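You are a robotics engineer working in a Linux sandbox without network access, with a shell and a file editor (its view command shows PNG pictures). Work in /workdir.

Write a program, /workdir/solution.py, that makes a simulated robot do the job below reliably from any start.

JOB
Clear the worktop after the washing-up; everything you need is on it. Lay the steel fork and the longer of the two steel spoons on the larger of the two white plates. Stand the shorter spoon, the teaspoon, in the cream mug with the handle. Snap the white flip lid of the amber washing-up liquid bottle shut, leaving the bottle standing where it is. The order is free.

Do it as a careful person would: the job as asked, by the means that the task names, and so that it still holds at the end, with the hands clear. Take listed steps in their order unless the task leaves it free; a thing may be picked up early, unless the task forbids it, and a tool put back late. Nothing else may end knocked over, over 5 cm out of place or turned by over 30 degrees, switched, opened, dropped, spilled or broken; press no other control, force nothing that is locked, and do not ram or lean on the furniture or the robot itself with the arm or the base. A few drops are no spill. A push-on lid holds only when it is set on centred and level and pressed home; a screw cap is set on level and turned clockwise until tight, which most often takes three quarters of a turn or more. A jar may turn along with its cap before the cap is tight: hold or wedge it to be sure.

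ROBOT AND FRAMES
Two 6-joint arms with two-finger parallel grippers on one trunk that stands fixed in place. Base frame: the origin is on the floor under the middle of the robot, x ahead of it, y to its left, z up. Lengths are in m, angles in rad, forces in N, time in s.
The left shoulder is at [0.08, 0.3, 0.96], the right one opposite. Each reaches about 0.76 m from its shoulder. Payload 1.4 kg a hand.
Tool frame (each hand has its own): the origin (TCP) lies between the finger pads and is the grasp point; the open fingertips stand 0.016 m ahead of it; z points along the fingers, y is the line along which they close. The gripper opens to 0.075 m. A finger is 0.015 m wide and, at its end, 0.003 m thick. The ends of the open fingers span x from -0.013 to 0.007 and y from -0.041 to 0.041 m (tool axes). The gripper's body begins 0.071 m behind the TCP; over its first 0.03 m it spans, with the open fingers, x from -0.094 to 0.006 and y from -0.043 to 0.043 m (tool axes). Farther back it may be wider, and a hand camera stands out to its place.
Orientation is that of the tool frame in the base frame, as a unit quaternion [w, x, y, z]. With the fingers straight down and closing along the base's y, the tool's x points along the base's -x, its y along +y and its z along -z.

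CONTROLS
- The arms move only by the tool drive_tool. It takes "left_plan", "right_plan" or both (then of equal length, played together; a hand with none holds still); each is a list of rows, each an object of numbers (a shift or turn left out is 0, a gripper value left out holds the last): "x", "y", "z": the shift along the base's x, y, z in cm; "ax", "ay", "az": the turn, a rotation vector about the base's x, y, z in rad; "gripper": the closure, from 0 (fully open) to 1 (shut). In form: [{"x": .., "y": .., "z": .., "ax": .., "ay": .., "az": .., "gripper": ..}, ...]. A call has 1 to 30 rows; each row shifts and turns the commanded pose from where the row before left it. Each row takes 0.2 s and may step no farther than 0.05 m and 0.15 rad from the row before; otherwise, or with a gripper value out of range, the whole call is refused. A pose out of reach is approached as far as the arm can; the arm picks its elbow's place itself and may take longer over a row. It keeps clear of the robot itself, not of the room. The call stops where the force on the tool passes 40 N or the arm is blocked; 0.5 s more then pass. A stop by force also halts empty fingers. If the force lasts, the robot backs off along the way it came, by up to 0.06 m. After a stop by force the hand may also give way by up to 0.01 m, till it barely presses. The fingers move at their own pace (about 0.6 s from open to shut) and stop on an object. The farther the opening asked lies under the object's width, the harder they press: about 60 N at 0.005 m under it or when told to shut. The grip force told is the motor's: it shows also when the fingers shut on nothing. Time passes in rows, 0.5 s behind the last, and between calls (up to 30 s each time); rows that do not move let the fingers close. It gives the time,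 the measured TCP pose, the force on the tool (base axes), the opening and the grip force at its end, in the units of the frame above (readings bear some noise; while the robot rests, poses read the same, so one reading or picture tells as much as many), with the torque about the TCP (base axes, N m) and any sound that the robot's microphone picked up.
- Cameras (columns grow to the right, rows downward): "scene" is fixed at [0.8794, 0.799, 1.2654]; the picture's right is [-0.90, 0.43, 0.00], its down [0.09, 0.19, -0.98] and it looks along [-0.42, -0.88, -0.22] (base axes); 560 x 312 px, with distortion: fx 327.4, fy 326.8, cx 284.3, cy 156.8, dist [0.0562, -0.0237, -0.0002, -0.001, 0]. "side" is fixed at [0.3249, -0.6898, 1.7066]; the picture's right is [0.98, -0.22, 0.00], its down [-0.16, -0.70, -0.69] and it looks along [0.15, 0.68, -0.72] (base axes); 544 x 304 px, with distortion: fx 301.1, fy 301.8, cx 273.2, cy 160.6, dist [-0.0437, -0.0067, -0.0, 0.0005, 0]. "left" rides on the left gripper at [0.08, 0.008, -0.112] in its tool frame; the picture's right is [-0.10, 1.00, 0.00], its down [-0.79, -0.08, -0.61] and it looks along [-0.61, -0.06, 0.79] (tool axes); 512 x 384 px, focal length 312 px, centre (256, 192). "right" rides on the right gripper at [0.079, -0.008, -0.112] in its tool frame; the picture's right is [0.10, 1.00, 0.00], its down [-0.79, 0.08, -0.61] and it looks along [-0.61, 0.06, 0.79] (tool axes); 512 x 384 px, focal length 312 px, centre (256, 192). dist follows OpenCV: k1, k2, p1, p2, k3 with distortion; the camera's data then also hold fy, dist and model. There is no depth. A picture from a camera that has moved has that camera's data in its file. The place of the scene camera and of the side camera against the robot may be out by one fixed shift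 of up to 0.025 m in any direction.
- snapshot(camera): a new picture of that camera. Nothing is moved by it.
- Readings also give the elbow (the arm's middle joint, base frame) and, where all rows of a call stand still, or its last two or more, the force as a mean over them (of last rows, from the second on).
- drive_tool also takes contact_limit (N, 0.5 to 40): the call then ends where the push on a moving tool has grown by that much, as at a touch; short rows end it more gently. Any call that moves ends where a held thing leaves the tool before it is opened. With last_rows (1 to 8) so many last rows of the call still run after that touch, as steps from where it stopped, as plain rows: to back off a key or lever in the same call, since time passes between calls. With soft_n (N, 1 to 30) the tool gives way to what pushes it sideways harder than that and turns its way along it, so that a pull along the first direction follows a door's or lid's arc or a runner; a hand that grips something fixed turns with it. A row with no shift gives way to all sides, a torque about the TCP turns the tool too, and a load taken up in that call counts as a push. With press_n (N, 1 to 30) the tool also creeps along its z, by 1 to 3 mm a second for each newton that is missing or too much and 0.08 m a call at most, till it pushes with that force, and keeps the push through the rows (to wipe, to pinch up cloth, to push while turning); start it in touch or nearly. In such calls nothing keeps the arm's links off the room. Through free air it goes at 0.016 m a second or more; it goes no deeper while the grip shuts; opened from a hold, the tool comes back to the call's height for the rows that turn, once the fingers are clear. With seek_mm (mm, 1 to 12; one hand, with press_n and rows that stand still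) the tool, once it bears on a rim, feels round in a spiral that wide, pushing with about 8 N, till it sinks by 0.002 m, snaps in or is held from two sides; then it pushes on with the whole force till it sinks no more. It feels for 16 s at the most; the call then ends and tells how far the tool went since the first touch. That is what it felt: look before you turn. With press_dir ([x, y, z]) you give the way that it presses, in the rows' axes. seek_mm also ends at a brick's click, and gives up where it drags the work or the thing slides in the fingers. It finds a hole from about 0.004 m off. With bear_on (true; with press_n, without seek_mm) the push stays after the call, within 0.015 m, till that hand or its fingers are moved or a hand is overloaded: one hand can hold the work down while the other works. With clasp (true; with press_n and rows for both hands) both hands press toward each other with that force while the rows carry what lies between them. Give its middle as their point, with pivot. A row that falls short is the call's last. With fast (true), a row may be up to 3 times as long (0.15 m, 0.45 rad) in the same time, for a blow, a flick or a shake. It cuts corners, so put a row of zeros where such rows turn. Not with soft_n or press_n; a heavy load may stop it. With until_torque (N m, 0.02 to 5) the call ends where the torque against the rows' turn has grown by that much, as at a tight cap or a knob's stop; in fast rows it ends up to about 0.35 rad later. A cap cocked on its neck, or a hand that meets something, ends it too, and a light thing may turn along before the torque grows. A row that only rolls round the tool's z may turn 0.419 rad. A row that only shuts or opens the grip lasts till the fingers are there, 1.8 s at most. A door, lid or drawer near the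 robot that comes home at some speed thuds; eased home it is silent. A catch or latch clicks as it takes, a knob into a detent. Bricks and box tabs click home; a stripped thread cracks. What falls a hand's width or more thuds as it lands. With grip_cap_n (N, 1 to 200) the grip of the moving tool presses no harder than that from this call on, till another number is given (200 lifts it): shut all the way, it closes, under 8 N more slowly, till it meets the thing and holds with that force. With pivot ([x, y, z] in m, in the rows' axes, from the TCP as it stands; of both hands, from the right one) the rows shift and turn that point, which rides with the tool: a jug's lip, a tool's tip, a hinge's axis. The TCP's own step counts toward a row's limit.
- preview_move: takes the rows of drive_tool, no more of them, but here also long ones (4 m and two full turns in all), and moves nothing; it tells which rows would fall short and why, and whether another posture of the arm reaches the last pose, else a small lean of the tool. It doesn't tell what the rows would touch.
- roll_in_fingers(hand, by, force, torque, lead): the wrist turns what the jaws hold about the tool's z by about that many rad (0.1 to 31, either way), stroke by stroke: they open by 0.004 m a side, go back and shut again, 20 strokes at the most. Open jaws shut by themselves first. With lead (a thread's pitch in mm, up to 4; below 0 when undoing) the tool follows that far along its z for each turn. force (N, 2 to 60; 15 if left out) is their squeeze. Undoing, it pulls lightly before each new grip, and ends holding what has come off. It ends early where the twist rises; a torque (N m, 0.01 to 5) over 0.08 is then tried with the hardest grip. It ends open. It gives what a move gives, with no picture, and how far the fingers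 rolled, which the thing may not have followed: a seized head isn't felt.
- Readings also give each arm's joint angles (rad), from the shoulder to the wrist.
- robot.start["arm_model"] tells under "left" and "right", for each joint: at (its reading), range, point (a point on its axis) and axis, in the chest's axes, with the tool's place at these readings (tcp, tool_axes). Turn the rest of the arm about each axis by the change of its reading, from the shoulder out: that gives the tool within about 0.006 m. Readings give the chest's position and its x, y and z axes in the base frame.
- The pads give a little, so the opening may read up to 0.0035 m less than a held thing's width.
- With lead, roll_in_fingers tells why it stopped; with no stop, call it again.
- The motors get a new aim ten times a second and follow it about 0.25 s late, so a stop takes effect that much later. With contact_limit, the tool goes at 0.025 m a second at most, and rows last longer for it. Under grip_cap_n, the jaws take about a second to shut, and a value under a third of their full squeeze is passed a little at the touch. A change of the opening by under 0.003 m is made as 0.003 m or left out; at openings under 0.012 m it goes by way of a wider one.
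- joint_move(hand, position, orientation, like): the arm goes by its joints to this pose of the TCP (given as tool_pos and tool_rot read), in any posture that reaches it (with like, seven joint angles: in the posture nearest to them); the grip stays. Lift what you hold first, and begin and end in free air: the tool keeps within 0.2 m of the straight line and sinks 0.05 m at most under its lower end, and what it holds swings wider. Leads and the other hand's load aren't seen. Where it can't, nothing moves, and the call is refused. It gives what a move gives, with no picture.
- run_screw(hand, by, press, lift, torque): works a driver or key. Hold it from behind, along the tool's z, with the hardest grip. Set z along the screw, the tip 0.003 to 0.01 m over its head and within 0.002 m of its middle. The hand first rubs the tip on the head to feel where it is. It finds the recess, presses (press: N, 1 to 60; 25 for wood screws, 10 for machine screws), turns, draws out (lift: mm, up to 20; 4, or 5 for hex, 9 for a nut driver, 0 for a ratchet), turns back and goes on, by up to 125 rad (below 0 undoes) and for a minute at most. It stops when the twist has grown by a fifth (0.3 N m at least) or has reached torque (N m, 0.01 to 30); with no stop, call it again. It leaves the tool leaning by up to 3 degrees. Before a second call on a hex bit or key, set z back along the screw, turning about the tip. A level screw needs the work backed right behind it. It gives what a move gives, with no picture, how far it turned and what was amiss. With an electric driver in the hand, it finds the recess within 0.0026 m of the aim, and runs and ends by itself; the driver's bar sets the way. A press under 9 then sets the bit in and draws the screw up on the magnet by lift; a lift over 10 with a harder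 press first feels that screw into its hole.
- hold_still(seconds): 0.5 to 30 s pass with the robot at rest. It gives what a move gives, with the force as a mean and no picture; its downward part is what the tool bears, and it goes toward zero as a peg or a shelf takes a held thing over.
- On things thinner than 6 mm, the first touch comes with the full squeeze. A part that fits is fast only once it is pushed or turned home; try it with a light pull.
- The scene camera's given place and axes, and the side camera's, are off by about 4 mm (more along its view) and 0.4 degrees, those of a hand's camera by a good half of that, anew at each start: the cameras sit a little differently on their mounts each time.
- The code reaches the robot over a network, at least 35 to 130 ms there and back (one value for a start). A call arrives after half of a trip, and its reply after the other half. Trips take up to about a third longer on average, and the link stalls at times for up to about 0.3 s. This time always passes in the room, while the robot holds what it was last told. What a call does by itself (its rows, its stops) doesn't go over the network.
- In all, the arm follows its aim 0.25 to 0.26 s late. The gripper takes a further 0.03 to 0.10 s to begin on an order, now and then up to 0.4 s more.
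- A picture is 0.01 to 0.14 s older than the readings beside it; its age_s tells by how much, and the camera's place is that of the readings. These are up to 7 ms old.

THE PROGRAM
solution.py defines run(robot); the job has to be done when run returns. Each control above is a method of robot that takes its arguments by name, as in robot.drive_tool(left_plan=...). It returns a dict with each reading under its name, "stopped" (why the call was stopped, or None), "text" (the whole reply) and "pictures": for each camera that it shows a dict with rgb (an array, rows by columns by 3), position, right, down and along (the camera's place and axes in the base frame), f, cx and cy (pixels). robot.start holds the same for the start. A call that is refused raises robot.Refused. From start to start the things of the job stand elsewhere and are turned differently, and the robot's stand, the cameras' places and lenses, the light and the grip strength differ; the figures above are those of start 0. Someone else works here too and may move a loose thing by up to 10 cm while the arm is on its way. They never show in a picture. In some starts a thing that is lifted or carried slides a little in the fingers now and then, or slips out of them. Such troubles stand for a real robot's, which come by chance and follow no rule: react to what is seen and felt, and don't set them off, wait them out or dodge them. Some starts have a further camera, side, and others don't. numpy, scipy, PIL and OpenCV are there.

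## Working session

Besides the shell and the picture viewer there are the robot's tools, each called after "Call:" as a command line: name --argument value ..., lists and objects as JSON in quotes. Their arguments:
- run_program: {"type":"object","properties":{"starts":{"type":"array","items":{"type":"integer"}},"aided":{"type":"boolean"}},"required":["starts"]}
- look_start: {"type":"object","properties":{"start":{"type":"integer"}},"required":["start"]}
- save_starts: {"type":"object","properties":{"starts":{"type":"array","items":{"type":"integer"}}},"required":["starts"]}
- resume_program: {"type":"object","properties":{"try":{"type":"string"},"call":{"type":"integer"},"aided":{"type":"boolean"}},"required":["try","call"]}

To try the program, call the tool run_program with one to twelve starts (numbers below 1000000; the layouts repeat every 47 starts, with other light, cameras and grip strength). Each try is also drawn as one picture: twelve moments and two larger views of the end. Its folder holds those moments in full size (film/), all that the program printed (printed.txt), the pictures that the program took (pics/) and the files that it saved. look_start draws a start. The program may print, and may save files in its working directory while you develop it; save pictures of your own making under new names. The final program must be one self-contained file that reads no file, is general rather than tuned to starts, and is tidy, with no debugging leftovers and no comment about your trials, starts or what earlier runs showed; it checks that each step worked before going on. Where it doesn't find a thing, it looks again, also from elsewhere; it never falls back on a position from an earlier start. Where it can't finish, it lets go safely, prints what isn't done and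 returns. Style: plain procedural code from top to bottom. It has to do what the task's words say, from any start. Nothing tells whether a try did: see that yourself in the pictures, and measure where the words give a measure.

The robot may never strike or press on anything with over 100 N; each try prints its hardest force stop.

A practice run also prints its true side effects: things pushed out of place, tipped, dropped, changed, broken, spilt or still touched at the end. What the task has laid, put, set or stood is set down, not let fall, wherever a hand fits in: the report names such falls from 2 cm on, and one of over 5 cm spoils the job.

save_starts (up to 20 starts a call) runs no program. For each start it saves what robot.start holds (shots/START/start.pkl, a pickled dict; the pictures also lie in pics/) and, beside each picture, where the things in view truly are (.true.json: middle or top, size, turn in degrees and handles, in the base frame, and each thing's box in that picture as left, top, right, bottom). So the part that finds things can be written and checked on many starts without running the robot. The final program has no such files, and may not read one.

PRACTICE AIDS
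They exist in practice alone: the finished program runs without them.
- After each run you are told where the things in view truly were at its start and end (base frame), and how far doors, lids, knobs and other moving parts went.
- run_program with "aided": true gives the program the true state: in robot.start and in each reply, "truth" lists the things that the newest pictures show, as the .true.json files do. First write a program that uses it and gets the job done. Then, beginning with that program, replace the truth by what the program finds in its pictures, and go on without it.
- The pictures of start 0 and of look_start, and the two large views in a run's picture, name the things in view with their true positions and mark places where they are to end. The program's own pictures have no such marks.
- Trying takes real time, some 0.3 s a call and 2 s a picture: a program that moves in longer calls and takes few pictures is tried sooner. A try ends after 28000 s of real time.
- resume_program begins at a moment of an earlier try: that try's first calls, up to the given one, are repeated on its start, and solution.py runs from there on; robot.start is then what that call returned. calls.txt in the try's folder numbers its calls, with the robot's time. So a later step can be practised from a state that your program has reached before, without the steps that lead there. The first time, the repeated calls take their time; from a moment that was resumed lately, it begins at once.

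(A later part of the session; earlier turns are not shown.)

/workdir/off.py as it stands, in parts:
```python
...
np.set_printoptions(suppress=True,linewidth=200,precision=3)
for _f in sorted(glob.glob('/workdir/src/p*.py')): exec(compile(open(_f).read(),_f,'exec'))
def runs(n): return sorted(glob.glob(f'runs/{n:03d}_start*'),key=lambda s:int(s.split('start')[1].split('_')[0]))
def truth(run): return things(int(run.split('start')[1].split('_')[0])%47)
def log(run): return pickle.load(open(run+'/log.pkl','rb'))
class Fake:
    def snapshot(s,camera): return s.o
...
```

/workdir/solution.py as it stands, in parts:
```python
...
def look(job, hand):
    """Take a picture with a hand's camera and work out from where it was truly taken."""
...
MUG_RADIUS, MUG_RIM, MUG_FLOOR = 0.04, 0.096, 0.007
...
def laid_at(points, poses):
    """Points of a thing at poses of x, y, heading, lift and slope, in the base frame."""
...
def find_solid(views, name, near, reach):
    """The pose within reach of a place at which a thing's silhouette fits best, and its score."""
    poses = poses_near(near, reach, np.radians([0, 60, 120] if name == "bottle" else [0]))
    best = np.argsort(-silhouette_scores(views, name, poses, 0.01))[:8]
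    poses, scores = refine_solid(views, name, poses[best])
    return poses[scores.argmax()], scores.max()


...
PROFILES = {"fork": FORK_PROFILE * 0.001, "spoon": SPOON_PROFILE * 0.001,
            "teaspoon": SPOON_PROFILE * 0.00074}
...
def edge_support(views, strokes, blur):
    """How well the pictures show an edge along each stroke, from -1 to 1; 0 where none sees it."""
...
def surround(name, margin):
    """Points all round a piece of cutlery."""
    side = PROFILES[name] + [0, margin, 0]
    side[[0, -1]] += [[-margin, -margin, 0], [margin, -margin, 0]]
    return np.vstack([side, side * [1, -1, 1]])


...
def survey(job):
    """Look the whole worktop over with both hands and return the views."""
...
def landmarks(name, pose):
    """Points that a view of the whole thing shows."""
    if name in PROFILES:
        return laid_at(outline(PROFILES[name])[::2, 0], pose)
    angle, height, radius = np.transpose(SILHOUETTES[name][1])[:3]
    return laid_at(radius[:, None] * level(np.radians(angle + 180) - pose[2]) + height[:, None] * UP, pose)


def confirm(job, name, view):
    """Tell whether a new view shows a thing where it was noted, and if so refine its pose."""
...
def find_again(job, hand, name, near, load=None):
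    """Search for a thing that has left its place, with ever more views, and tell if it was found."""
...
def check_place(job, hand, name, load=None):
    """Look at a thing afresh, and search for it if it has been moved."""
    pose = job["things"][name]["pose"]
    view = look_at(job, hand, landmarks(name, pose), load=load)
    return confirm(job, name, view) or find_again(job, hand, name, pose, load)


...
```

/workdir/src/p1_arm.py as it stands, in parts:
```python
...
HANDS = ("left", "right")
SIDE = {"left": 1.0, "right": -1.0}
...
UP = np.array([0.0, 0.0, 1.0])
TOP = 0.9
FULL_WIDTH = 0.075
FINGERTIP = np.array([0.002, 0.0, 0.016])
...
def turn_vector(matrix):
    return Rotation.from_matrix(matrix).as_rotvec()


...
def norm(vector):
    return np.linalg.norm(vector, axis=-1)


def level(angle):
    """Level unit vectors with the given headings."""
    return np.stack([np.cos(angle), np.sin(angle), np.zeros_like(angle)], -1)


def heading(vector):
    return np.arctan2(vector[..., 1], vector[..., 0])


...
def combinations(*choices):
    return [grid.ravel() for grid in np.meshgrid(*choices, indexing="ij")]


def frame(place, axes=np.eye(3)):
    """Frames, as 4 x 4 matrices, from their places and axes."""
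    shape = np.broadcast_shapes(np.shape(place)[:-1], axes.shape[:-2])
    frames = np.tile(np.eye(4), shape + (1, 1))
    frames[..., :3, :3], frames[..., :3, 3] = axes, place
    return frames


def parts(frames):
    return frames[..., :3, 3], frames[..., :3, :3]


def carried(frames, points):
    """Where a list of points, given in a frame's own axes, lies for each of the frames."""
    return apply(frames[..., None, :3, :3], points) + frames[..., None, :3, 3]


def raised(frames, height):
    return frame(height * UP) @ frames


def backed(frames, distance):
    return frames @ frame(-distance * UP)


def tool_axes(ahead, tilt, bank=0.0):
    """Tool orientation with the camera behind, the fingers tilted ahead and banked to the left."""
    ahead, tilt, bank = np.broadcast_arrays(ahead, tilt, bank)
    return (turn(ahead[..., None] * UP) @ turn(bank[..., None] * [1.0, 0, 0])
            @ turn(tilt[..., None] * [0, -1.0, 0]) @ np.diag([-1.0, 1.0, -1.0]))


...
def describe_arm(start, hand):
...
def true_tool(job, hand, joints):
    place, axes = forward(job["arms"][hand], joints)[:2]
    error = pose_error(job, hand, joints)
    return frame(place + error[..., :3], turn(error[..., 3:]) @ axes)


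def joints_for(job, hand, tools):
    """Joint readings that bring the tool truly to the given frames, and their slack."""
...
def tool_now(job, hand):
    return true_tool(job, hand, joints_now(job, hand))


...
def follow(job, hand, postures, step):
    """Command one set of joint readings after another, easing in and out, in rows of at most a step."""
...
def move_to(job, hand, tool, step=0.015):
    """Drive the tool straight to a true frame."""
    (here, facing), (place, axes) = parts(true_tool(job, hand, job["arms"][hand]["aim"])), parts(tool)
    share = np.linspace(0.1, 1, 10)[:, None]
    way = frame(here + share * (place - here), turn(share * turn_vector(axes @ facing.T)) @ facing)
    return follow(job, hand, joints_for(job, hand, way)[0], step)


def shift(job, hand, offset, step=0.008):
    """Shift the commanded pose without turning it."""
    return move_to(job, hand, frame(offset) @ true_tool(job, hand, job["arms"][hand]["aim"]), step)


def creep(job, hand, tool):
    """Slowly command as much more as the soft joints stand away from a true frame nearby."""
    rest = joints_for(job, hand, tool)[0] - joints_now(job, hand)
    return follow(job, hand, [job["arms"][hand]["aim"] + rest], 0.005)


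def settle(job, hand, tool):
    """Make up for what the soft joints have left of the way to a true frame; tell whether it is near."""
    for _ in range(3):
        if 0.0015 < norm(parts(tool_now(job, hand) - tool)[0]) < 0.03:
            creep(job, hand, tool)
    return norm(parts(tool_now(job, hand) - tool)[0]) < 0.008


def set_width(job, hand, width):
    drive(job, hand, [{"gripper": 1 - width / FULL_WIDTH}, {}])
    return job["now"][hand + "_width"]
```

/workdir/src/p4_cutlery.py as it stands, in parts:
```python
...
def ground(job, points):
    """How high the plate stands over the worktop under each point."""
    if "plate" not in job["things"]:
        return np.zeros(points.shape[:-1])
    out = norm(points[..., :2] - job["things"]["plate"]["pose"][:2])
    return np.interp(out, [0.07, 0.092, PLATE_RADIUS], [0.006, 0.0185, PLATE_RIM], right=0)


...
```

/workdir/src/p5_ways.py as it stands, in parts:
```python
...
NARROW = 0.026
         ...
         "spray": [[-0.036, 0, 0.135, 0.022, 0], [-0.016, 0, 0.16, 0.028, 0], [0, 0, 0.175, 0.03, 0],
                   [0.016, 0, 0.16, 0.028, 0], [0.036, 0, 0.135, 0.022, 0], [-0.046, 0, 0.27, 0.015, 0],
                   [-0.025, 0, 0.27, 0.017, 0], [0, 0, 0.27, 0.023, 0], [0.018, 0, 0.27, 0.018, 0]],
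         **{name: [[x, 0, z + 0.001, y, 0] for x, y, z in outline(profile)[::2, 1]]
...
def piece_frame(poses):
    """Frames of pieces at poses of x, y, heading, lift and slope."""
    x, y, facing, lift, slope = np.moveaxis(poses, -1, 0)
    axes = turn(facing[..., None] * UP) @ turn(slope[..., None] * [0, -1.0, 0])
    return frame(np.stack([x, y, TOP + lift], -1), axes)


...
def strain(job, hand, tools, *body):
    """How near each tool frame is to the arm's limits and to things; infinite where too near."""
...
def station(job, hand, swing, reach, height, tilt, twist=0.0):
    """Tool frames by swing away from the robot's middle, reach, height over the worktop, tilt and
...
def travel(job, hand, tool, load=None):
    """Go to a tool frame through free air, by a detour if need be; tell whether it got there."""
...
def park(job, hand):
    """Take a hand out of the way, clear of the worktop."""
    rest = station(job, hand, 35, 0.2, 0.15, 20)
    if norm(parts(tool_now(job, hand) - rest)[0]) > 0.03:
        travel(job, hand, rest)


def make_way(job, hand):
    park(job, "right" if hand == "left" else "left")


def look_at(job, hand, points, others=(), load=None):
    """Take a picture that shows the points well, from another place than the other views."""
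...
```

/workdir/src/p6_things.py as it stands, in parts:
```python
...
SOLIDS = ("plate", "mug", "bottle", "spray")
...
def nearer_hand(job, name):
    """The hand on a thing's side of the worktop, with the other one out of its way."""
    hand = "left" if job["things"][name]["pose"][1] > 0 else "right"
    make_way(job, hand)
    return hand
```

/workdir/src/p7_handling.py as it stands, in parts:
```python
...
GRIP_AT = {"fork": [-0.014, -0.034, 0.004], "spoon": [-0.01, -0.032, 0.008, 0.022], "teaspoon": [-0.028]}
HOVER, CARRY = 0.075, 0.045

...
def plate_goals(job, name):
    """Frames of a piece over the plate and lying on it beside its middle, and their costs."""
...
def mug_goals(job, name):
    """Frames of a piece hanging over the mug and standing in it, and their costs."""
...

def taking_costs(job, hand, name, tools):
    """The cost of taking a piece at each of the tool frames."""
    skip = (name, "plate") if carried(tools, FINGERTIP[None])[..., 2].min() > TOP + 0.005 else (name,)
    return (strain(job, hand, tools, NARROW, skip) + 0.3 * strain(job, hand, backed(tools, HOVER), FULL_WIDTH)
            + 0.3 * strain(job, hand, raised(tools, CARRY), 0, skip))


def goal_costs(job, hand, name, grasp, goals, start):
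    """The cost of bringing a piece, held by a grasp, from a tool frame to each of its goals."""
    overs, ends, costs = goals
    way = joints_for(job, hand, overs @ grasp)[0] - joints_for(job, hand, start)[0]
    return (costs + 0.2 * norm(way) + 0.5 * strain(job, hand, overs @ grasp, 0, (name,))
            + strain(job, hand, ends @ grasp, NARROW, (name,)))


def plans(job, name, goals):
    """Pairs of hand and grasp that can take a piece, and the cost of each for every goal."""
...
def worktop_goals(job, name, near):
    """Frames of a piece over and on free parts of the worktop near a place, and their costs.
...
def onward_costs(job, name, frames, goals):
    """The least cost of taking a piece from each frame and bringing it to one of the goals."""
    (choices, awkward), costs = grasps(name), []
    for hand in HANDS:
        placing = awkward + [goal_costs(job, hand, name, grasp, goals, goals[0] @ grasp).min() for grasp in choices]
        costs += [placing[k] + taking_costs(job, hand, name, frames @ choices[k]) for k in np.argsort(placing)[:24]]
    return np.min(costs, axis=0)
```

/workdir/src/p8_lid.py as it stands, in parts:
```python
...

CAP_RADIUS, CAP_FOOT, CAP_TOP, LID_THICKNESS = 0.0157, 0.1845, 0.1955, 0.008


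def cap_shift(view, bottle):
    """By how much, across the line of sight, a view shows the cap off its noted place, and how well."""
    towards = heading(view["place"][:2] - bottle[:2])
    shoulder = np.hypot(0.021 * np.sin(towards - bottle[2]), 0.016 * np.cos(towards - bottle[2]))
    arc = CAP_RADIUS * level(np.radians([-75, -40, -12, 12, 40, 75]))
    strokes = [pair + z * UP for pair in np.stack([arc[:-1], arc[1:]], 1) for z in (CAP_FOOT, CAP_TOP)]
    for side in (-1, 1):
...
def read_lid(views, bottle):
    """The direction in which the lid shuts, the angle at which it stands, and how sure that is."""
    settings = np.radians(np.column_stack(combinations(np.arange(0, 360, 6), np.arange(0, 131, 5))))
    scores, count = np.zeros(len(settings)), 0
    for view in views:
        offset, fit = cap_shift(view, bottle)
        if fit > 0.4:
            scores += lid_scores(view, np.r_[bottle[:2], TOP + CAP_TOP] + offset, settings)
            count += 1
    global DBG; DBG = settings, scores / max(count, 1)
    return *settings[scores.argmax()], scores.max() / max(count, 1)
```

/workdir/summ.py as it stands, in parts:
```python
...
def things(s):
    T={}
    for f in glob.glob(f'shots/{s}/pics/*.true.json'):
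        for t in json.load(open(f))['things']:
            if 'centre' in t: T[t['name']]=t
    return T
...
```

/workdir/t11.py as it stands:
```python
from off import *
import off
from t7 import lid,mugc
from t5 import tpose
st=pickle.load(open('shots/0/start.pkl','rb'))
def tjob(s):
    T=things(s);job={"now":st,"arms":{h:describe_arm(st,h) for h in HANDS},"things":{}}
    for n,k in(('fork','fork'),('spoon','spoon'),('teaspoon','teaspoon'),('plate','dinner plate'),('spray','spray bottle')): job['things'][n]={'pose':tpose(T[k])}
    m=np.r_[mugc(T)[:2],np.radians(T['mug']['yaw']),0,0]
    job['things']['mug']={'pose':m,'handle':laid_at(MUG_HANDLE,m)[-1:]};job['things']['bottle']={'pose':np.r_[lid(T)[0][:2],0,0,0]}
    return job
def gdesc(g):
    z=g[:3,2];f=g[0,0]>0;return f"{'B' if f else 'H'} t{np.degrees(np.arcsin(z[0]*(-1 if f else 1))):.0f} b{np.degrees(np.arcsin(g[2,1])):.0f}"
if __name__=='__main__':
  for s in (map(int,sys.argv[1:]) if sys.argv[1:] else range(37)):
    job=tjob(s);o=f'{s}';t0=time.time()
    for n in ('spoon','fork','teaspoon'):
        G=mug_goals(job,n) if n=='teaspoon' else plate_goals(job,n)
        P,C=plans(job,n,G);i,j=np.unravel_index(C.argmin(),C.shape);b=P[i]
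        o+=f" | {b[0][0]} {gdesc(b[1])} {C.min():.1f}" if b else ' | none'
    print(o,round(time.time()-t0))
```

```bash
cd /workdir && python - <<'EOF'
p='src/p5_ways.py';s=open(p).read()
s=s.replace('''[-0.046, 0, 0.27, 0.015, 0],
                   [-0.025, 0, 0.27, 0.017, 0], [0, 0, 0.27, 0.023, 0], [0.018, 0, 0.27, 0.018, 0]],''','''[-0.053, 0, 0.27, 0.015, 0],
                   [-0.028, 0, 0.27, 0.017, 0], [0, 0, 0.27, 0.023, 0], [0.029, 0, 0.262, 0.015, 0]],''')
open(p,'w').write(s)
p='src/p7_handling.py';s=open(p).read()
s=s.replace("HOVER, CARRY = 0.075, 0.045","HOVERS, CARRY = (0.075, 0.055, 0.04), 0.045")
i=s.index("def taking_costs");j=s.index("def goal_costs")
s=s[:i]+'''def hover_costs(job, hand, tools):
    """The cost of hovering with open fingers at each of the distances from the tool frames."""
    return np.array([0.3 * strain(job, hand, backed(tools, distance), FULL_WIDTH) + 25 * (HOVERS[0] - distance)
                     for distance in HOVERS])


def taking_costs(job, hand, name, tools):
    """The cost of taking a piece at each of the tool frames."""
    skip = (name, "plate") if carried(tools, FINGERTIP[None])[..., 2].min() > TOP + 0.005 else (name,)
    return (strain(job, hand, tools, NARROW, skip) + hover_costs(job, hand, tools).min(0)
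            + 0.3 * strain(job, hand, raised(tools, CARRY), 0, skip))


'''+s[j:]
s+='''

def goals_of(job, name):
    return mug_goals(job, name) if name == "teaspoon" else plate_goals(job, name)


def room_costs(job, name, ends):
    """How costly it is to lay the piece that is still to come opposite each of the frames."""
    other = "fork" if name == "spoon" else "spoon"
    if name == "teaspoon" or other not in job["things"] or on_plate(job, other):
        return 0
    goals, middle = plate_goals(job, other), job["things"]["plate"]["pose"][:2]
    sides = heading(ends[:, None, :2, 3] - middle) - heading(goals[1][:, :2, 3] - middle)
    return np.where(np.cos(sides) < -0.95, plans(job, other, goals)[1].min(0), 9).min(-1)


def choose_move(job, name):
    """A hand and grasp for a piece, or None, and its goals: those of the job or, where these are
    hard to reach, places on the worktop from which they are easier."""
    overs, ends, costs = goals = goals_of(job, name)
    direct = overs, ends, costs + room_costs(job, name, ends)
    pairs, totals = plans(job, name, direct)
    least = totals.min() - direct[2].min()
    if not least < 6:
        overs, ends, costs = worktop_goals(job, name, job["things"][name]["pose"])
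        halfway = overs, ends, costs + onward_costs(job, name, ends, goals)
        others, sums = plans(job, name, halfway)
        if not least < sums.min():
            return others[sums.min(-1).argmin()], halfway, None
    return pairs[totals.min(-1).argmin()], direct, "mug" if name == "teaspoon" else "plate"


# ---------------------------------------------------------------- handling the cutlery

def holding(job, hand):
    """Tell whether the shut fingers have something between them."""
    return set_width(job, hand, 0) > 0.0025


def withdraw(job, hand, tool):
    """Let go and draw the fingers back from a tool frame."""
    set_width(job, hand, NARROW)
    move_to(job, hand, backed(tool, HOVERS[hover_costs(job, hand, tool[None]).argmin()]))


def pick_up(job, hand, name, grasp):
    """Pinch a piece's handle and lift it; tell whether it is in the hand."""
    thing = job["things"][name]
    tool = piece_frame(thing["pose"]) @ grasp
    hover = HOVERS[hover_costs(job, hand, tool[None]).argmin()]
    set_width(job, hand, 0)
    if not travel(job, hand, backed(tool, hover)):
        return False
    st(job, hand, "hover", backed(tool, hover))  #DBG
    set_width(job, hand, FULL_WIDTH)
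    if not confirm(job, name, look(job, hand), 0):
        return False
    tool = piece_frame(thing["pose"]) @ grasp
    set_width(job, hand, NARROW)
    if (move_to(job, hand, backed(tool, 0.02)) and settle(job, hand, backed(tool, 0.02))
            and confirm(job, name, look(job, hand), 0)):
        st(job, hand, "near", backed(tool, 0.02))  #DBG
        shift(job, hand, 0.023 * tool[:3, 2])
        st(job, hand, "down", tool)  #DBG
        if holding(job, hand) and move_to(job, hand, raised(tool, CARRY), 0.01) and holding(job, hand):
            st(job, hand, "lifted", raised(tool, CARRY)); inhand(job, hand, name, grasp)  #DBG
            return True
    st(job, hand, "MISSED", tool)  #DBG
    withdraw(job, hand, tool)
    return False


def deliver(job, hand, name, grasp, goals, target):
    """Carry the piece in the hand to the best of its goals and set it down there. The plate or mug
    that is the target is looked at on the way. Return the frame at which the piece was let go."""
    load = name, np.linalg.inv(grasp)
    for attempt in range(5):
        costs = goal_costs(job, hand, name, grasp, goals, tool_now(job, hand))
        over, end = goals[0][costs.argmin()] @ grasp, goals[1][costs.argmin()] @ grasp
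        there = np.isfinite(costs.min()) and travel(job, hand, over, load) and settle(job, hand, over)
        st(job, hand, "over", over); inhand(job, hand, name, grasp)  #DBG
        if there and (not target or confirm(job, target, look(job, hand), 0)) and holding(job, hand):
            low = raised(end, 0.006)
            there = move_to(job, hand, low, 0.01) and settle(job, hand, low)
            st(job, hand, "low", low); inhand(job, hand, name, grasp)  #DBG
            if there and (not target or confirm(job, target, look(job, hand), 0)):
                shift(job, hand, -0.006 * UP)
                st(job, hand, "end", end)  #DBG
                withdraw(job, hand, end)
                return end @ load[1]
            move_to(job, hand, over, 0.01)
        if not holding(job, hand):
            break
        if target and attempt < 3 and check_place(job, hand, target, load):
            goals = goals_of(job, name)
        else:
            goals, target = worktop_goals(job, name, parts(tool_now(job, hand))[0]), None
    return tool_now(job, hand) @ load[1]


def on_plate(job, name):
    """Tell whether a piece is known to lie on the plate with its whole length."""
    return name in job["things"] and ground(job, laid_at(surround(name, 0), job["things"][name]["pose"])).all()


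def stands_in_mug(job, hand):
    """Look whether a handle leans on the mug's rim and sticks out over it."""
    mug, views = job["things"]["mug"], []
    for _ in range(3):
        views.append(look_at(job, hand, landmarks("mug", mug["pose"]) + 0.03 * UP, views))
    pose = find_solid(views, "mug", mug["pose"], 0.12)[0]
    lean, skew, out = combinations(np.radians(np.arange(0, 360, 2)), np.radians([-40, -20, 0, 20, 40]),
                                   [-0.012, 0, 0.012, 0.024])
    rests = np.r_[pose[:2], TOP + MUG_RIM] + 0.034 * level(lean)
    ways = rests - np.r_[pose[:2], TOP + MUG_FLOOR] + out[:, None] * level(lean + skew)
    ways /= norm(ways)[:, None]
    spines = rests[:, None] + np.linspace(-0.02, 0.028, 9)[:, None] * ways[:, None]
    sides = spines[:, None] + 0.004 * level(lean[:, None] + [-np.pi / 2, np.pi / 2])[:, :, None]
    strokes = np.stack([sides[:, :, :-1], sides[:, :, 1:]], -2)
    scores = edge_support(views, strokes, 1.5).mean((1, 2))
    print("in mug", round(float(scores.max()), 2), np.degrees(lean[scores.argmax()]).round(), len(job["views"])); tr(job, "teaspoon")  #DBG
    if scores.max() > 0.5:
        mug["handle"] = np.vstack([mug["handle"], spines[scores.argmax(), -1] + 0.015 * UP])
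    return scores.max() > 0.5


def put_away(job, name):
    """Bring a piece of cutlery to its place, again if need be; tell whether it was seen there."""
    home = "mug" if name == "teaspoon" else "plate"
    for _ in range(8):
        if not (job["things"].keys() >= {name, home} or survey(job, [name, home])):
            return False
        if home == "plate" and on_plate(job, name):
            return True
        choice, goals, target = choose_move(job, name)
        if not choice:
            return False
        (hand, grasp), place = choice, job["things"][name]["pose"]
        print("==", name, hand, gdesc(grasp), target)  #DBG
        make_way(job, hand)
        if target == "mug" and not check_place(job, hand, "mug"):
            continue
        if pick_up(job, hand, name, grasp):
            del job["things"][name]
            place = parts(deliver(job, hand, name, grasp, goals, target))[0]
            set_width(job, hand, 0)
            if target == "mug" and "mug" in job["things"] and stands_in_mug(job, hand):
                return True
        set_width(job, hand, 0)
        find_again(job, hand, name, place)
    return home == "plate" and on_plate(job, name)
'''
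open(p,'w').write(s)

p='src/p8_lid.py';s=open(p).read()
s=s.replace("    global DBG; DBG = settings, scores / max(count, 1)\n","    global DBG; DBG = settings, scores / max(count, 1)  #DBG\n")
s+='''

def view_lid(job, hand):
    """Pictures of the bottle's top from two places with each hand, the given one last."""
    points = laid_at(LID_LANDMARKS, job["things"]["bottle"]["pose"] * [1, 1, 0, 0, 0])
    views = []
    for each in sorted(HANDS, key=hand.__eq__):
        make_way(job, each)
        set_width(job, each, 0)
        for _ in range(2):
            views.append(look_at(job, each, points, views))
    return views


def flat_tool(job, hand, pad, away):
    """A tool frame in reach that has the underside of the fingers about level and its pad at a
    place; the fingers slope a little toward the lid's free end, which lies away or nearer."""
    out = heading(pad - job["arms"][hand]["points"][0])
    raise_by, short = combinations(np.radians(np.arange(0, 20)), np.arange(0, 0.021, 0.002))
    axes = tool_axes(out, np.pi / 2 - 0.04 - 0.08 * away + raise_by)
    tools = frame(pad - short[:, None] * level(out) - axes @ PAD, axes)
    costs = (1.2 + away) * raise_by + 20 * short + 50 * np.maximum(0.06 - joints_for(job, hand, tools)[1], 0)
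    return tools[costs.argmin()]


def press_home(job, hand, cap, away):
    """Press ever harder on the lid till it clicks; stop at once if the fingers are not on it."""
    clicks = job["clicks"]
    for count in range(24):
        pad = carried(tool_now(job, hand), PAD[None])[0] - cap
        dbg_lid(job, hand, "press", cap)  #DBG
        if job["clicks"] > clicks or pad[2] < LID_THICKNESS - 0.007 or norm(pad[:2]) > 0.02:
            break
        depth = 0.003 if count < 9 else 0.007
        if not creep(job, hand, flat_tool(job, hand, cap + (pad[2] - depth) * UP, away)):
            break
    return job["clicks"] > clicks


def stroke_lid(job, hand, direction):
    """Sweep the lid down with the underside of the fingers and press it; tell whether it clicked."""
    bottle = job["things"]["bottle"]["pose"]
    cap = np.r_[bottle[:2], TOP + CAP_TOP]
    out = level(heading(cap - job["arms"][hand]["points"][0]))
    away = out @ level(direction)
    ready = flat_tool(job, hand, cap - 0.08 * out + 0.05 * UP, away)
    set_width(job, hand, 0.01)
    if not (travel(job, hand, ready) and settle(job, hand, ready)):
        return False
    offset, fit = cap_shift(look(job, hand), bottle)
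    print("cap shift", offset.round(4), round(float(fit), 2), "away", round(float(away), 2))  #DBG
    if fit < 0.38:
        return False
    cap += offset
    for back, height in SWEEP if away > -0.4 else DRAW:
        tool = flat_tool(job, hand, cap - back * level(direction) + height * UP, away)
        going = creep(job, hand, tool) and settle(job, hand, tool, 0.003, 0.015)
        dbg_lid(job, hand, (back, height), cap)  #DBG
        if not going:
            break
    clicked = going and press_home(job, hand, cap, away)
    pad = carried(tool_now(job, hand), PAD[None])[0]
    follow(job, hand, joints_for(job, hand, np.array([
        flat_tool(job, hand, np.r_[pad[:2], cap[2] + 0.055], away), ready]))[0], 0.01)
    dbg_lid(job, hand, "back", cap)  #DBG
    return clicked


def shut_lid(job):
    """Snap the bottle's lid shut; tell whether it was heard to click and is seen to be shut."""
    direction, clicked = None, False
    for attempt in range(5):
        if not ("bottle" in job["things"] or survey(job, ["bottle"])):
            return False
        hand = nearer_hand(job, "bottle")
        bottle, views = job["things"]["bottle"], view_lid(job, hand)
        if sum(confirm(job, "bottle", view) for view in views) < 3:
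            find_again(job, hand, "bottle", bottle["pose"])
            continue
        seen_direction, angle, sureness = read_lid(views, bottle["pose"])
        print("lid", np.degrees([seen_direction, angle]).round(), round(float(sureness), 2), len(job["views"])); dbg_lidtruth(job)  #DBG
        if clicked and angle < np.radians(20):
            return True
        if direction is None or angle > np.radians(30):
            direction = seen_direction
        if attempt < 4:
            clicked = stroke_lid(job, hand, direction) or clicked
    return False
'''
s=s.replace('''0.1955, 0.008
''','''0.1955, 0.008
LID_LANDMARKS = np.array([[0, y, z] for y, z in ((-0.03, 0.235), (0, 0.235), (0.03, 0.235), (0, CAP_TOP),
                                                 (-0.04, 0.135), (0.04, 0.135), (0, 0.005))])
# The spot under the fingers that works the lid, and its ways: distance back from the cap's middle
# against the shutting direction, and height over the cap. A lid that shuts toward the arm is drawn.
PAD = np.array([0.0075, 0.0, 0.006])
SWEEP = [(0.05, 0.048), (0.05, 0.022), (0.034, 0.022), (0.018, 0.022), (0.0, 0.021)]
DRAW = [(0.024, 0.048), (0.024, 0.035), (0.016, 0.03), (0.008, 0.026), (0.0, 0.021)]
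''')
open(p,'w').write(s)
p='src/p1_arm.py';s=open(p).read()
s=s.replace("def settle(job, hand, tool):","def settle(job, hand, tool, fine=0.0015, near=0.008):").replace("if 0.0015 < norm","if fine < norm").replace("[0]) < 0.008","[0]) < near")
open(p,'w').write(s)
EOF
cat > src/p9_run.py <<'EOF'


# ---------------------------------------------------------------- the job

def begin(robot):
    """Set up what the program knows and draw both hands back and up from the worktop's edge."""
    job = {"robot": robot, "now": robot.start, "views": [], "ties": [], "things": {}, "clicks": 0,
           "arms": {hand: describe_arm(robot.start, hand) for hand in HANDS}}
    for hand in HANDS:
        way = parts(tool_now(job, hand))[0] - job["arms"][hand]["points"][0]
        swing = SIDE[hand] * np.degrees(heading(way))
        move_to(job, hand, station(job, hand, swing, 0.2, 0.13, 10), 0.03)
    return job


def run(robot):
    job = begin(robot)
    survey(job, [*SOLIDS, *PROFILES])
    done = {"the lid is shut": shut_lid(job)}
    for name in ("fork", "spoon"):
        done[f"the {name} is on the plate"] = put_away(job, name)
    done["the teaspoon is in the mug"] = put_away(job, "teaspoon")
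    for hand in HANDS:
        park(job, hand)
    for step, worked in done.items():
        print("Done:" if worked else "Not done:", step)
EOF
cat > src/dev.py <<'EOF'

import pickle as _pk, time as _tm, traceback as _tb, builtins as _bi
class _Rec:
    def __init__(s, r): s.r=r; s.start=r.start; s.Refused=r.Refused; s.log=[('start',{},dict(r.start))]; s.truth={}; s._t(r.start)
    def _t(s,o):
        for t in o.get('truth',[]):
            if 'centre' in t: s.truth[t['name']]=t
    def __getattr__(s, n):
        def f(**k):
            o=getattr(s.r,n)(**k); s.log.append((n,k,o)); s._t(o)
            if o.get('stopped') or o.get('heard'): print('  !!call',len(s.log)-1,o.get('stopped'),o.get('heard'))
            return o
        return f
_run=run
def run(robot):
    r=_Rec(robot)
    try: _run(r)
    except Exception: print(_tb.format_exc()); raise
    finally: _pk.dump(r.log,open('log.pkl','wb'))
_dbg=open('dbg.txt','w')
def print(*a):
    _bi.print(*a,file=_dbg,flush=True)
    if str(a[0]).startswith('Not done'): _bi.print(*a)
EOF
cat > src/dbg.py <<'EOF'

np.set_printoptions(suppress=True,linewidth=200,precision=3)
_TN={'plate':'dinner plate','spray':'spray bottle','bottle':'washing-up liquid'};_LN='flip lid of the washing-up liquid'
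def _T(job): return getattr(job.get('robot'),'truth',{})
def _n(job): return len(getattr(job.get('robot'),'log',[0]))-1
def mm(v): return (np.asarray(v)*1000).round().astype(int)
def st(job,hand,tag,tool):
    n=job['now'];t=tool_now(job,hand)
    print(' ',tag,f'c{_n(job)}','tipz',mm(carried(t,FINGERTIP[None])[0,2]-TOP),'err',mm((t-tool)[:3,3]),np.degrees(turn_vector(t[:3,:3]@tool[:3,:3].T)).round(1),'F',np.round(n[hand+'_contact_force']),'w',n[hand+'_width'],n[hand+'_grasp_force'])
def tr(job,name):
    t=_T(job).get(name)
    if t: print('   truth',name,t['centre'],t.get('yaw'),t.get('tilt'),t.get('foot_top_z'))
def inhand(job,hand,name,grasp):
    if _T(job):
        job['robot'].snapshot(camera='scene')
        t=_T(job).get(name);f=tool_now(job,hand)@np.linalg.inv(grasp)
        print('    inhand',mm(carried(np.linalg.inv(f),np.array([t['centre']]))[0]),t.get('tilt'),np.degrees(np.arccos(f[2,2])).round())
def gdesc(g):
    z=g[:3,2];f=g[0,0]>0;return f"{'B' if f else 'H'} t{np.degrees(np.arcsin(z[0]*(-1 if f else 1))):.0f} b{np.degrees(np.arcsin(g[2,1])):.0f} s{g[0,3]*1000:.0f}"
def dbg_note(job,name,pose,score,n):
    t=_T(job).get(_TN.get(name,name));print('note',name,pose.round(3),round(float(score),2),f'v{len(job["views"])-n}+{n}',*(('truth',t['centre'],t.get('yaw'),t.get('tilt')) if t else ()))
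def dbg_confirm(job,name,pose,old,seen,score):
    print('  confirm',name,f'v{len(job["views"])-1}',mm(pose-old)[:3],'seen',round(float(seen),2),'score',round(float(score/(seen+1e-6)),2))
def dbg_lid(job,hand,tag,cap):
    if _T(job): job['robot'].snapshot(camera='scene')
    t=_T(job).get(_LN);tl=tool_now(job,hand);a=true_tool(job,hand,job['arms'][hand]['aim'])
    print('  ',tag,f'c{_n(job)}','pad',mm(carried(tl,PAD[None])[0]-cap),'aim',mm(carried(a,PAD[None])[0]-cap),'pitch',np.degrees(np.arcsin(-tl[2,2])).round(1),'F',np.round(job['now'][hand+'_contact_force']),*((t['now'],mm(t['pivot'])) if t else ()))
def dbg_lidtruth(job):
    t=_T(job).get(_LN)
    if t: d=np.cross(UP,t['axis']);print('   truth lid',np.degrees(heading(d)).round()%360,t['now'],'cap err',mm(job['things']['bottle']['pose'][:2]-(t['pivot']+.016*d/norm(d))[:2]))
EOF
cat > mk.sh <<'EOF'
#!/bin/sh
# ./mk.sh [x files]: debug build; ./mk.sh final: tidy build
cd /workdir
if [ "$1" = final ]; then cat src/p*.py | grep -v '#DBG' > solution.py; else cat src/p*.py src/dbg.py "$@" src/dev.py > solution.py; fi
python -m py_compile solution.py; python -m pyflakes solution.py 2>/dev/null | head
EOF
sed -i "s#sorted(glob.glob('/workdir/src/p\*.py'))#sorted(glob.glob('/workdir/src/p*.py'))+['/workdir/src/dbg.py']#" off.py
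./mk.sh; python t11.py 27 3 4; python -c "
from summ import things;print(list(things(0)))"
```

```text
27 | l H t-20 b8 8.4 | l H t20 b0 2.3 | r B t-10 b0 2.1 1
3 | r H t30 b-8 3.1 | l H t0 b22 6.1 | r B t10 b0 4.0 1
4 | l H t-10 b8 4.1 | l B t10 b-15 5.7 | none 1
['fork', 'dinner plate', 'spoon', 'teaspoon', 'flip lid of the washing-up liquid', 'mug', 'spray bottle', 'top drawer unit drawer', 'middle cupboard drawer', 'spray bottle trigger', 'side plate', 'sponge', 'second drawer unit drawer']
```

Call:
run_program --starts '[2,4]' --aided true

```text
start 2: the program ran to its end; ended at 773 s after 465 calls; force stops 0; side effects: none; picture: runs/009_start2/film.png
truly, at the start (base frame, m): fork middle [0.441, 0.251, 0.911], turned -86.0 degrees; dinner plate middle [0.439, 0.001, 0.912], turned -180.0 degrees; spoon middle [0.337, 0.297, 0.909], turned -91.0 degrees; teaspoon middle [0.401, -0.2, 0.907], turned 178.0 degrees; mug top [0.488, -0.472, 0.907], turned -101.0 degrees; flip lid of the washing-up liquid middle [0.679, -0.024, 1.113], turned to 70.0 degrees (shut 0.0, open 150.0); spray bottle middle [0.45, 0.453, 1.035], turned -90.0 degrees; mug middle [0.485, -0.49, 0.947], turned -101.0 degrees; side plate middle [0.66, 0.405, 0.91], turned -90.0 degrees; top drawer unit drawer middle [0.625, 0.24, 0.777], slid to 0.0 (shut 0.0, open 0.665); sponge middle [0.66, 0.09, 0.916]
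truly, at the end (base frame, m): fork middle [0.439, 0.023, 0.923], turned -165.0 degrees; dinner plate middle [0.439, 0.001, 0.912], turned -180.0 degrees; spoon middle [0.467, -0.021, 0.921], turned -152.0 degrees; teaspoon middle [0.507, -0.472, 0.967], turned 170.0 degrees; mug top [0.488, -0.472, 0.907], turned -101.0 degrees; flip lid of the washing-up liquid middle [0.679, -0.024, 1.113], turned to 70.0 degrees (shut 0.0, open 150.0); spray bottle middle [0.45, 0.453, 1.035], turned -90.0 degrees; spray bottle trigger middle [0.45, 0.489, 1.125], turned to -0.0 degrees (shut 0.0, open 20.0); mug middle [0.485, -0.49, 0.947], turned -101.0 degrees
truly, parts that move: flip lid of the washing-up liquid turns from 0 (shut) to 150 (open) degrees: 70 at the start, 70 to 70 on the way, 70 at the end; top drawer unit drawer slides from 0 (shut) to 665 (open) mm: 0 at the start, 0 to 0 on the way, 0 at the end; spray bottle trigger turns from 0 (shut) to 20 (open) degrees: -0 at the start, -0 to -0 on the way, -0 at the end; middle cupboard drawer slides from 0 (shut) to 665 (open) mm: 0 at the start, 0 to 0 on the way, 0 at the end; tank lid turns from 0 (shut) to 160 (open) degrees: 141.2 at the start, 141.2 to 141.2 on the way, 141.2 at the end; second drawer unit drawer slides from 0 (shut) to 665 (open) mm: 0 at the start, 0 to 0 on the way, 0 at the end
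Not done: the lid is shut
Not done: the teaspoon is in the mug

start 4: the program ran to its end; ended at 531 s after 311 calls; force stops 0; side effects: none; picture: runs/009_start4/film.png
truly, at the start (base frame, m): fork middle [0.575, 0.301, 0.911], turned -90.0 degrees; dinner plate middle [0.55, 0.067, 0.912], turned -90.0 degrees; spoon middle [0.54, 0.33, 0.909], turned -90.0 degrees; teaspoon middle [0.585, -0.14, 0.907], turned 138.0 degrees; mug top [0.601, -0.322, 0.907], turned -130.0 degrees; flip lid of the washing-up liquid middle [0.724, -0.018, 1.113], turned to 70.0 degrees (shut 0.0, open 150.0); mug middle [0.589, -0.336, 0.947], turned -130.0 degrees; spray bottle middle [0.55, 0.503, 1.035], turned -90.0 degrees; top drawer unit drawer middle [0.725, 0.29, 0.777], slid to 0.0 (shut 0.0, open 0.665); middle cupboard drawer middle [0.725, -0.27, 0.777], slid to 0.0 (shut 0.0, open 0.665)
truly, at the end (base frame, m): fork middle [0.543, 0.093, 0.923], turned -150.0 degrees; dinner plate middle [0.55, 0.067, 0.912], turned -90.0 degrees; spoon middle [0.541, 0.331, 0.909], turned -109.0 degrees; teaspoon middle [0.619, -0.325, 0.969], turned 172.0 degrees; mug top [0.601, -0.322, 0.907], turned -130.0 degrees; flip lid of the washing-up liquid middle [0.724, -0.018, 1.113], turned to 70.0 degrees (shut 0.0, open 150.0); spray bottle middle [0.55, 0.503, 1.035], turned -90.0 degrees; spray bottle trigger middle [0.55, 0.539, 1.125], turned to -0.0 degrees (shut 0.0, open 20.0); mug middle [0.589, -0.336, 0.947], turned -130.0 degrees
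truly, parts that move: flip lid of the washing-up liquid turns from 0 (shut) to 150 (open) degrees: 70 at the start, 70 to 70 on the way, 70 at the end; top drawer unit drawer slides from 0 (shut) to 665 (open) mm: 0 at the start, 0 to 0 on the way, 0 at the end; middle cupboard drawer slides from 0 (shut) to 665 (open) mm: 0 at the start, 0 to 0 on the way, 0 at the end; spray bottle trigger turns from 0 (shut) to 20 (open) degrees: -0 at the start, -0 to -0 on the way, -0 at the end; tank lid turns from 0 (shut) to 160 (open) degrees: 141.2 at the start, 141.2 to 141.2 on the way, 141.2 at the end; second drawer unit drawer slides from 0 (shut) to 665 (open) mm: 0 at the start, 0 to 0 on the way, 0 at the end
Not done: the lid is shut
Not done: the spoon is on the plate
Not done: the teaspoon is in the mug
```

```bash
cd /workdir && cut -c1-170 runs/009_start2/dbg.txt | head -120
```

```text
note plate [0.44  0.001 0.    0.    0.   ] 0.72 v0+12 truth [0.439, 0.001, 0.912] -180.0 0
note mug [ 0.487 -0.472  0.     0.     0.   ] 0.49 v0+12 truth [0.485, -0.49, 0.947] -101.0 0
note bottle [ 0.668 -0.02   1.547  0.     0.   ] 0.48 v0+12 truth [0.665, -0.023, 0.997] -95.0 0
note spray [ 0.45   0.45  -1.571  0.     0.   ] 0.86 v0+12 truth [0.45, 0.453, 1.035] -90.0 0
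note fork [ 0.439  0.25  -1.496  0.     0.   ] 0.84 v0+12 truth [0.441, 0.251, 0.911] -86.0 0
note teaspoon [ 0.403 -0.2    3.115  0.     0.   ] 0.79 v0+12 truth [0.401, -0.2, 0.907] 178.0 0
note spoon [ 0.336  0.295 -1.559  0.     0.   ] 0.73 v0+12 truth [0.337, 0.297, 0.909] -91.0 0
  confirm bottle v15 [ -4  -2 -33] seen 1.0 score 0.57
  confirm bottle v15 [0 0 0] seen 1.0 score 0.52
  confirm bottle v15 [-1  0  0] seen 1.0 score 0.39
  confirm bottle v15 [  0   1 -33] seen 1.0 score 0.48
lid [174.  70.] 0.37 16
   truth lid 175.0 70.0 cap err [-2  1]
cap shift [ 0.002 -0.004  0.008] 0.04 away -0.86
  confirm bottle v20 [0 0 0] seen 1.0 score 0.58
  confirm bottle v20 [0 0 0] seen 1.0 score 0.55
  confirm bottle v20 [0 0 0] seen 0.87 score 0.45
  confirm bottle v20 [0 0 0] seen 1.0 score 0.46
lid [174.  70.] 0.39 21
   truth lid 175.0 70.0 cap err [-2  1]
cap shift [ 0.002 -0.004  0.009] 0.05 away -0.86
  confirm bottle v25 [-1  0 67] seen 1.0 score 0.58
  confirm bottle v25 [  0   0 -33] seen 1.0 score 0.55
  confirm bottle v25 [  0   0 -33] seen 0.87 score 0.47
  confirm bottle v25 [0 0 0] seen 1.0 score 0.47
lid [174.  70.] 0.4 26
   truth lid 175.0 70.0 cap err [-2  1]
cap shift [ 0.004 -0.008  0.01 ] 0.06 away -0.86
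  confirm bottle v30 [0 0 0] seen 1.0 score 0.57
  confirm bottle v30 [0 0 0] seen 1.0 score 0.55
  confirm bottle v30 [0 0 0] seen 0.87 score 0.47
  confirm bottle v30 [0 0 0] seen 1.0 score 0.48
lid [174.  70.] 0.37 31
   truth lid 175.0 70.0 cap err [-2  1]
cap shift [ 0.002 -0.004  0.007] 0.05 away -0.86
  confirm bottle v35 [0 0 0] seen 1.0 score 0.58
  confirm bottle v35 [0 0 0] seen 1.0 score 0.55
  confirm bottle v35 [0 0 0] seen 0.87 score 0.46
  confirm bottle v35 [0 0 0] seen 1.0 score 0.48
lid [174.  70.] 0.4 36
   truth lid 175.0 70.0 cap err [-2  1]
== fork left B t20 b-8 s-14 plate
  hover c111 tipz 71 err [-3  2  1] [-0.4  0.2 -0. ] F [-6.  3. -3.] w 0.0 38.9
  confirm fork v36 [ 1 -1 -1] seen 0.71 score 0.64
  confirm fork v37 [ 1 -1 -1] seen 0.75 score 0.72
  near c119 tipz 17 err [-1  1 -2] [-0.1  0.2 -0.1] F [-5.  2. -2.] w 0.0263 0.1
  down c120 tipz 2 err [ 2 -1  2] [-0.1 -0.5  0.2] F [ 2. -2.  4.] w 0.0263 0.0
  lifted c123 tipz 37 err [-1 -1 -8] [0.1 1.2 0.1] F [-1.  0. -2.] w 0.007 50.6
    inhand [-4  2 10] 1 1.0
  over c127 tipz 46 err [1 0 1] [-0.3 -0.2 -0.2] F [-6.  5. -2.] w 0.007 49.7
    inhand [-3 -1  6] 5 0.0
  confirm plate v38 [1 0 0] seen 0.31 score 0.24
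  low c134 tipz 24 err [ 0 -1  2] [ 0.1 -0.3  0. ] F [-2.  2. -2.] w 0.007 50.2
    inhand [-3 -1  7] 6 3.0
  confirm plate v39 [-1  0  0] seen 0.28 score 0.14
  confirm plate v40 [-1  0  0] seen 1.0 score 0.31
  over c142 tipz 45 err [-1  1  0] [0.1 0.2 0.2] F [-6.  4. -3.] w 0.007 50.2
    inhand [-2  2  5] 8 0.0
  confirm plate v41 [1 0 0] seen 0.33 score 0.54
  low c149 tipz 20 err [ 0  0 -2] [ 0.1 -0.1  0. ] F [ 0.  0. -3.] w 0.007 50.4
    inhand [-4  0  7] 8 3.0
  confirm plate v42 [0 1 0] seen 0.25 score 0.44
  end c152 tipz 18 err [0 0 3] [ 0.1 -0.2  0. ] F [ 5. -3.  2.] w 0.007 50.0
note fork [ 0.41  -0.202  3.349  0.     0.   ] 0.44 v43+3 truth [0.439, 0.023, 0.923] -165.0 5
== fork right B t20 b-15 s-14 plate
  hover c165 tipz 68 err [-3  0  0] [ 0.3  0.3 -0.1] F [-5. -4. -3.] w 0.0 38.8
  confirm fork v46 [   4   -3 -116] seen 0.75 score 0.22
  confirm fork v47 [ -5   0 -21] seen 0.75 score 0.24
  near c173 tipz 17 err [-1 -2 -1] [-0.5  0.6 -0.2] F [-3. -2. -2.] w 0.0261 0.0
  down c174 tipz 4 err [0 1 4] [-0.5 -0.1  0.2] F [-0.  3.  6.] w 0.0261 0.1
  MISSED c175 tipz 4 err [ 2 -1  4] [-0.6 -0.6 -0.2] F [-1.  1.  4.] w 0.0016 49.6
note fork [ 0.433  0.017  3.449  0.015 -0.045] 0.42 v48+3 truth [0.439, 0.023, 0.923] -165.0 5
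== spoon left H t-10 b8 s-7 plate
  hover c187 tipz 76 err [-2  1  3] [-0.4 -0.5  0.4] F [1. 1. 2.] w 0.0 38.7
  confirm spoon v51 [ 1 -1  0] seen 0.89 score 0.58
  confirm spoon v52 [0 1 0] seen 0.5 score 0.02
  MISSED c193 tipz 19 err [-3 -4 19] [ 0.1  0.2 -0.1] F [ 1. -2.  1.] w 0.0267 0.0
note spoon [ 0.369  0.252 -1.532  0.     0.   ] 0.74 v53+3 truth [0.369, 0.253, 0.909] -89.0 0
== spoon left H t-10 b8 s-7 plate
  hover c204 tipz 77 err [-1  2  4] [-0.7 -0.4  0.7] F [0. 0. 1.] w 0.0 38.6
  confirm spoon v56 [ 0 -1  0] seen 0.89 score 0.59
  confirm spoon v57 [0 0 0] seen 0.5 score 0.79
  near c210 tipz 20 err [0 0 0] [-0.3 -0.2  0. ] F [-1.  0.  1.] w 0.0263 0.1
  down c211 tipz 4 err [-1 -1  4] [-0.2 -0.4 -0.1] F [ 0. -2.  7.] w 0.0263 0.3
  lifted c214 tipz 38 err [-4 -1 -7] [ 0.3  1.3 -0.2] F [ 1.  0. -2.] w 0.0062 49.6
    inhand [-3  1  6] 15 1.0
  over c217 tipz 44 err [ 1  0 -1] [-0.  -0.1 -0.2] F [-1.  0. -0.] w 0.0064 49.9
    inhand [-4 -1  7] 16 0.0
  confirm plate v58 [0 0 0] seen 0.22 score 0.65
  low c224 tipz 22 err [ 0 -1  0] [-0.1 -0.1  0.3] F [-0.  0. -3.] w 0.0064 50.4
    inhand [-3 -1  7] 16 2.0
  confirm plate v59 [0 0 0] seen 0.19 score 0.65
  end c227 tipz 19 err [ 0 -1  3] [-0.3 -0.1  0.3] F [ 5. -5.  1.] w 0.0064 50.2
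note spoon [ 0.469 -0.021  3.652  0.014 -0.075] 0.5 v60+3 truth [0.467, -0.021, 0.921] -152.0 8
== teaspoon right B t10 b0 s-28 mug
  confirm mug v63 [ 1 -2  0] seen 1.0 score 0.44
  hover c242 tipz 78 err [0 2 4] [ 0.4 -0.3 -0.1] F [-3. -1.  0.] w 0.0 33.7
  confirm teaspoon v64 [ 1 -1  0] seen 0.68 score 0.19
note teaspoon [ 0.405 -0.199  2.819  0.     0.   ] 0.68 v65+3 truth [0.402, -0.198, 0.907] 162.0 0
== teaspoon right B t0 b8 s-30 mug
  confirm mug v68 [0 0 0] seen 1.0 score 0.46
  hover c255 tipz 57 err [ 0 -1  3] [-0.3  0.   0.1] F [-7. -1. -3.] w 0.0 34.7
  confirm teaspoon v69 [-2  0  0] seen 0.62 score 0.68
  confirm teaspoon v70 [ 0  0 10] seen 0.71 score 0.67
  near c260 tipz 19 err [ 1  0 -1] [-0.3  0.3  0.2] F [ 7. -0.  3.] w 0.0267 0.0
  down c261 tipz 3 err [ 2 -1  3] [-0.2 -0.4  0.2] F [ 2. -0.  1.] w 0.0267 0.0
  MISSED c262 tipz 4 err [2 0 4] [ 0.  -0.4 -0.4] F [ 1. -0.  2.] w 0.0 38.6
note teaspoon [ 0.406 -0.179  3.115  0.     0.   ] 0.47 v71+3 truth [0.402, -0.178, 0.907] -180.0 18
== teaspoon right B t10 b0 s-28 mug
  confirm mug v74 [0 1 0] seen 1.0 score 0.41
  hover c275 tipz 77 err [ 0 -2  3] [ 0.2 -0.   0. ] F [ 1. -2. -0.] w 0.0 38.3
  confirm teaspoon v75 [-2 -1  0] seen 0.64 score 0.67
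  confirm teaspoon v76 [-1 -1 10] seen 0.75 score 0.58
  near c283 tipz 17 err [ 0  0 -3] [-0.1  0.2 -0.1] F [-3. -1. -1.] w 0.0263 0.1
  down c284 tipz 2 err [2 2 2] [ 0.2 -0.7 -0.1] F [2. 1. 2.] w 0.0263 0.1
  MISSED c285 tipz 3 err [1 3 3] [ 0.4 -0.9  0.4] F [1. 1. 1.] w 0.0016 49.6
note teaspoon [ 0.405 -0.187  3.431  0.     0.   ] 0.5 v77+3 truth [0.403, -0.186, 0.907] -163.0 18
== teaspoon right B t10 b0 s-28 mug
  confirm mug v80 [0 0 0] seen 1.0 score 0.46
  hover c298 tipz 81 err [ 2 -1  7] [ 0.1 -0.5 -0.4] F [-2. -1.  0.] w 0.0 38.9
```

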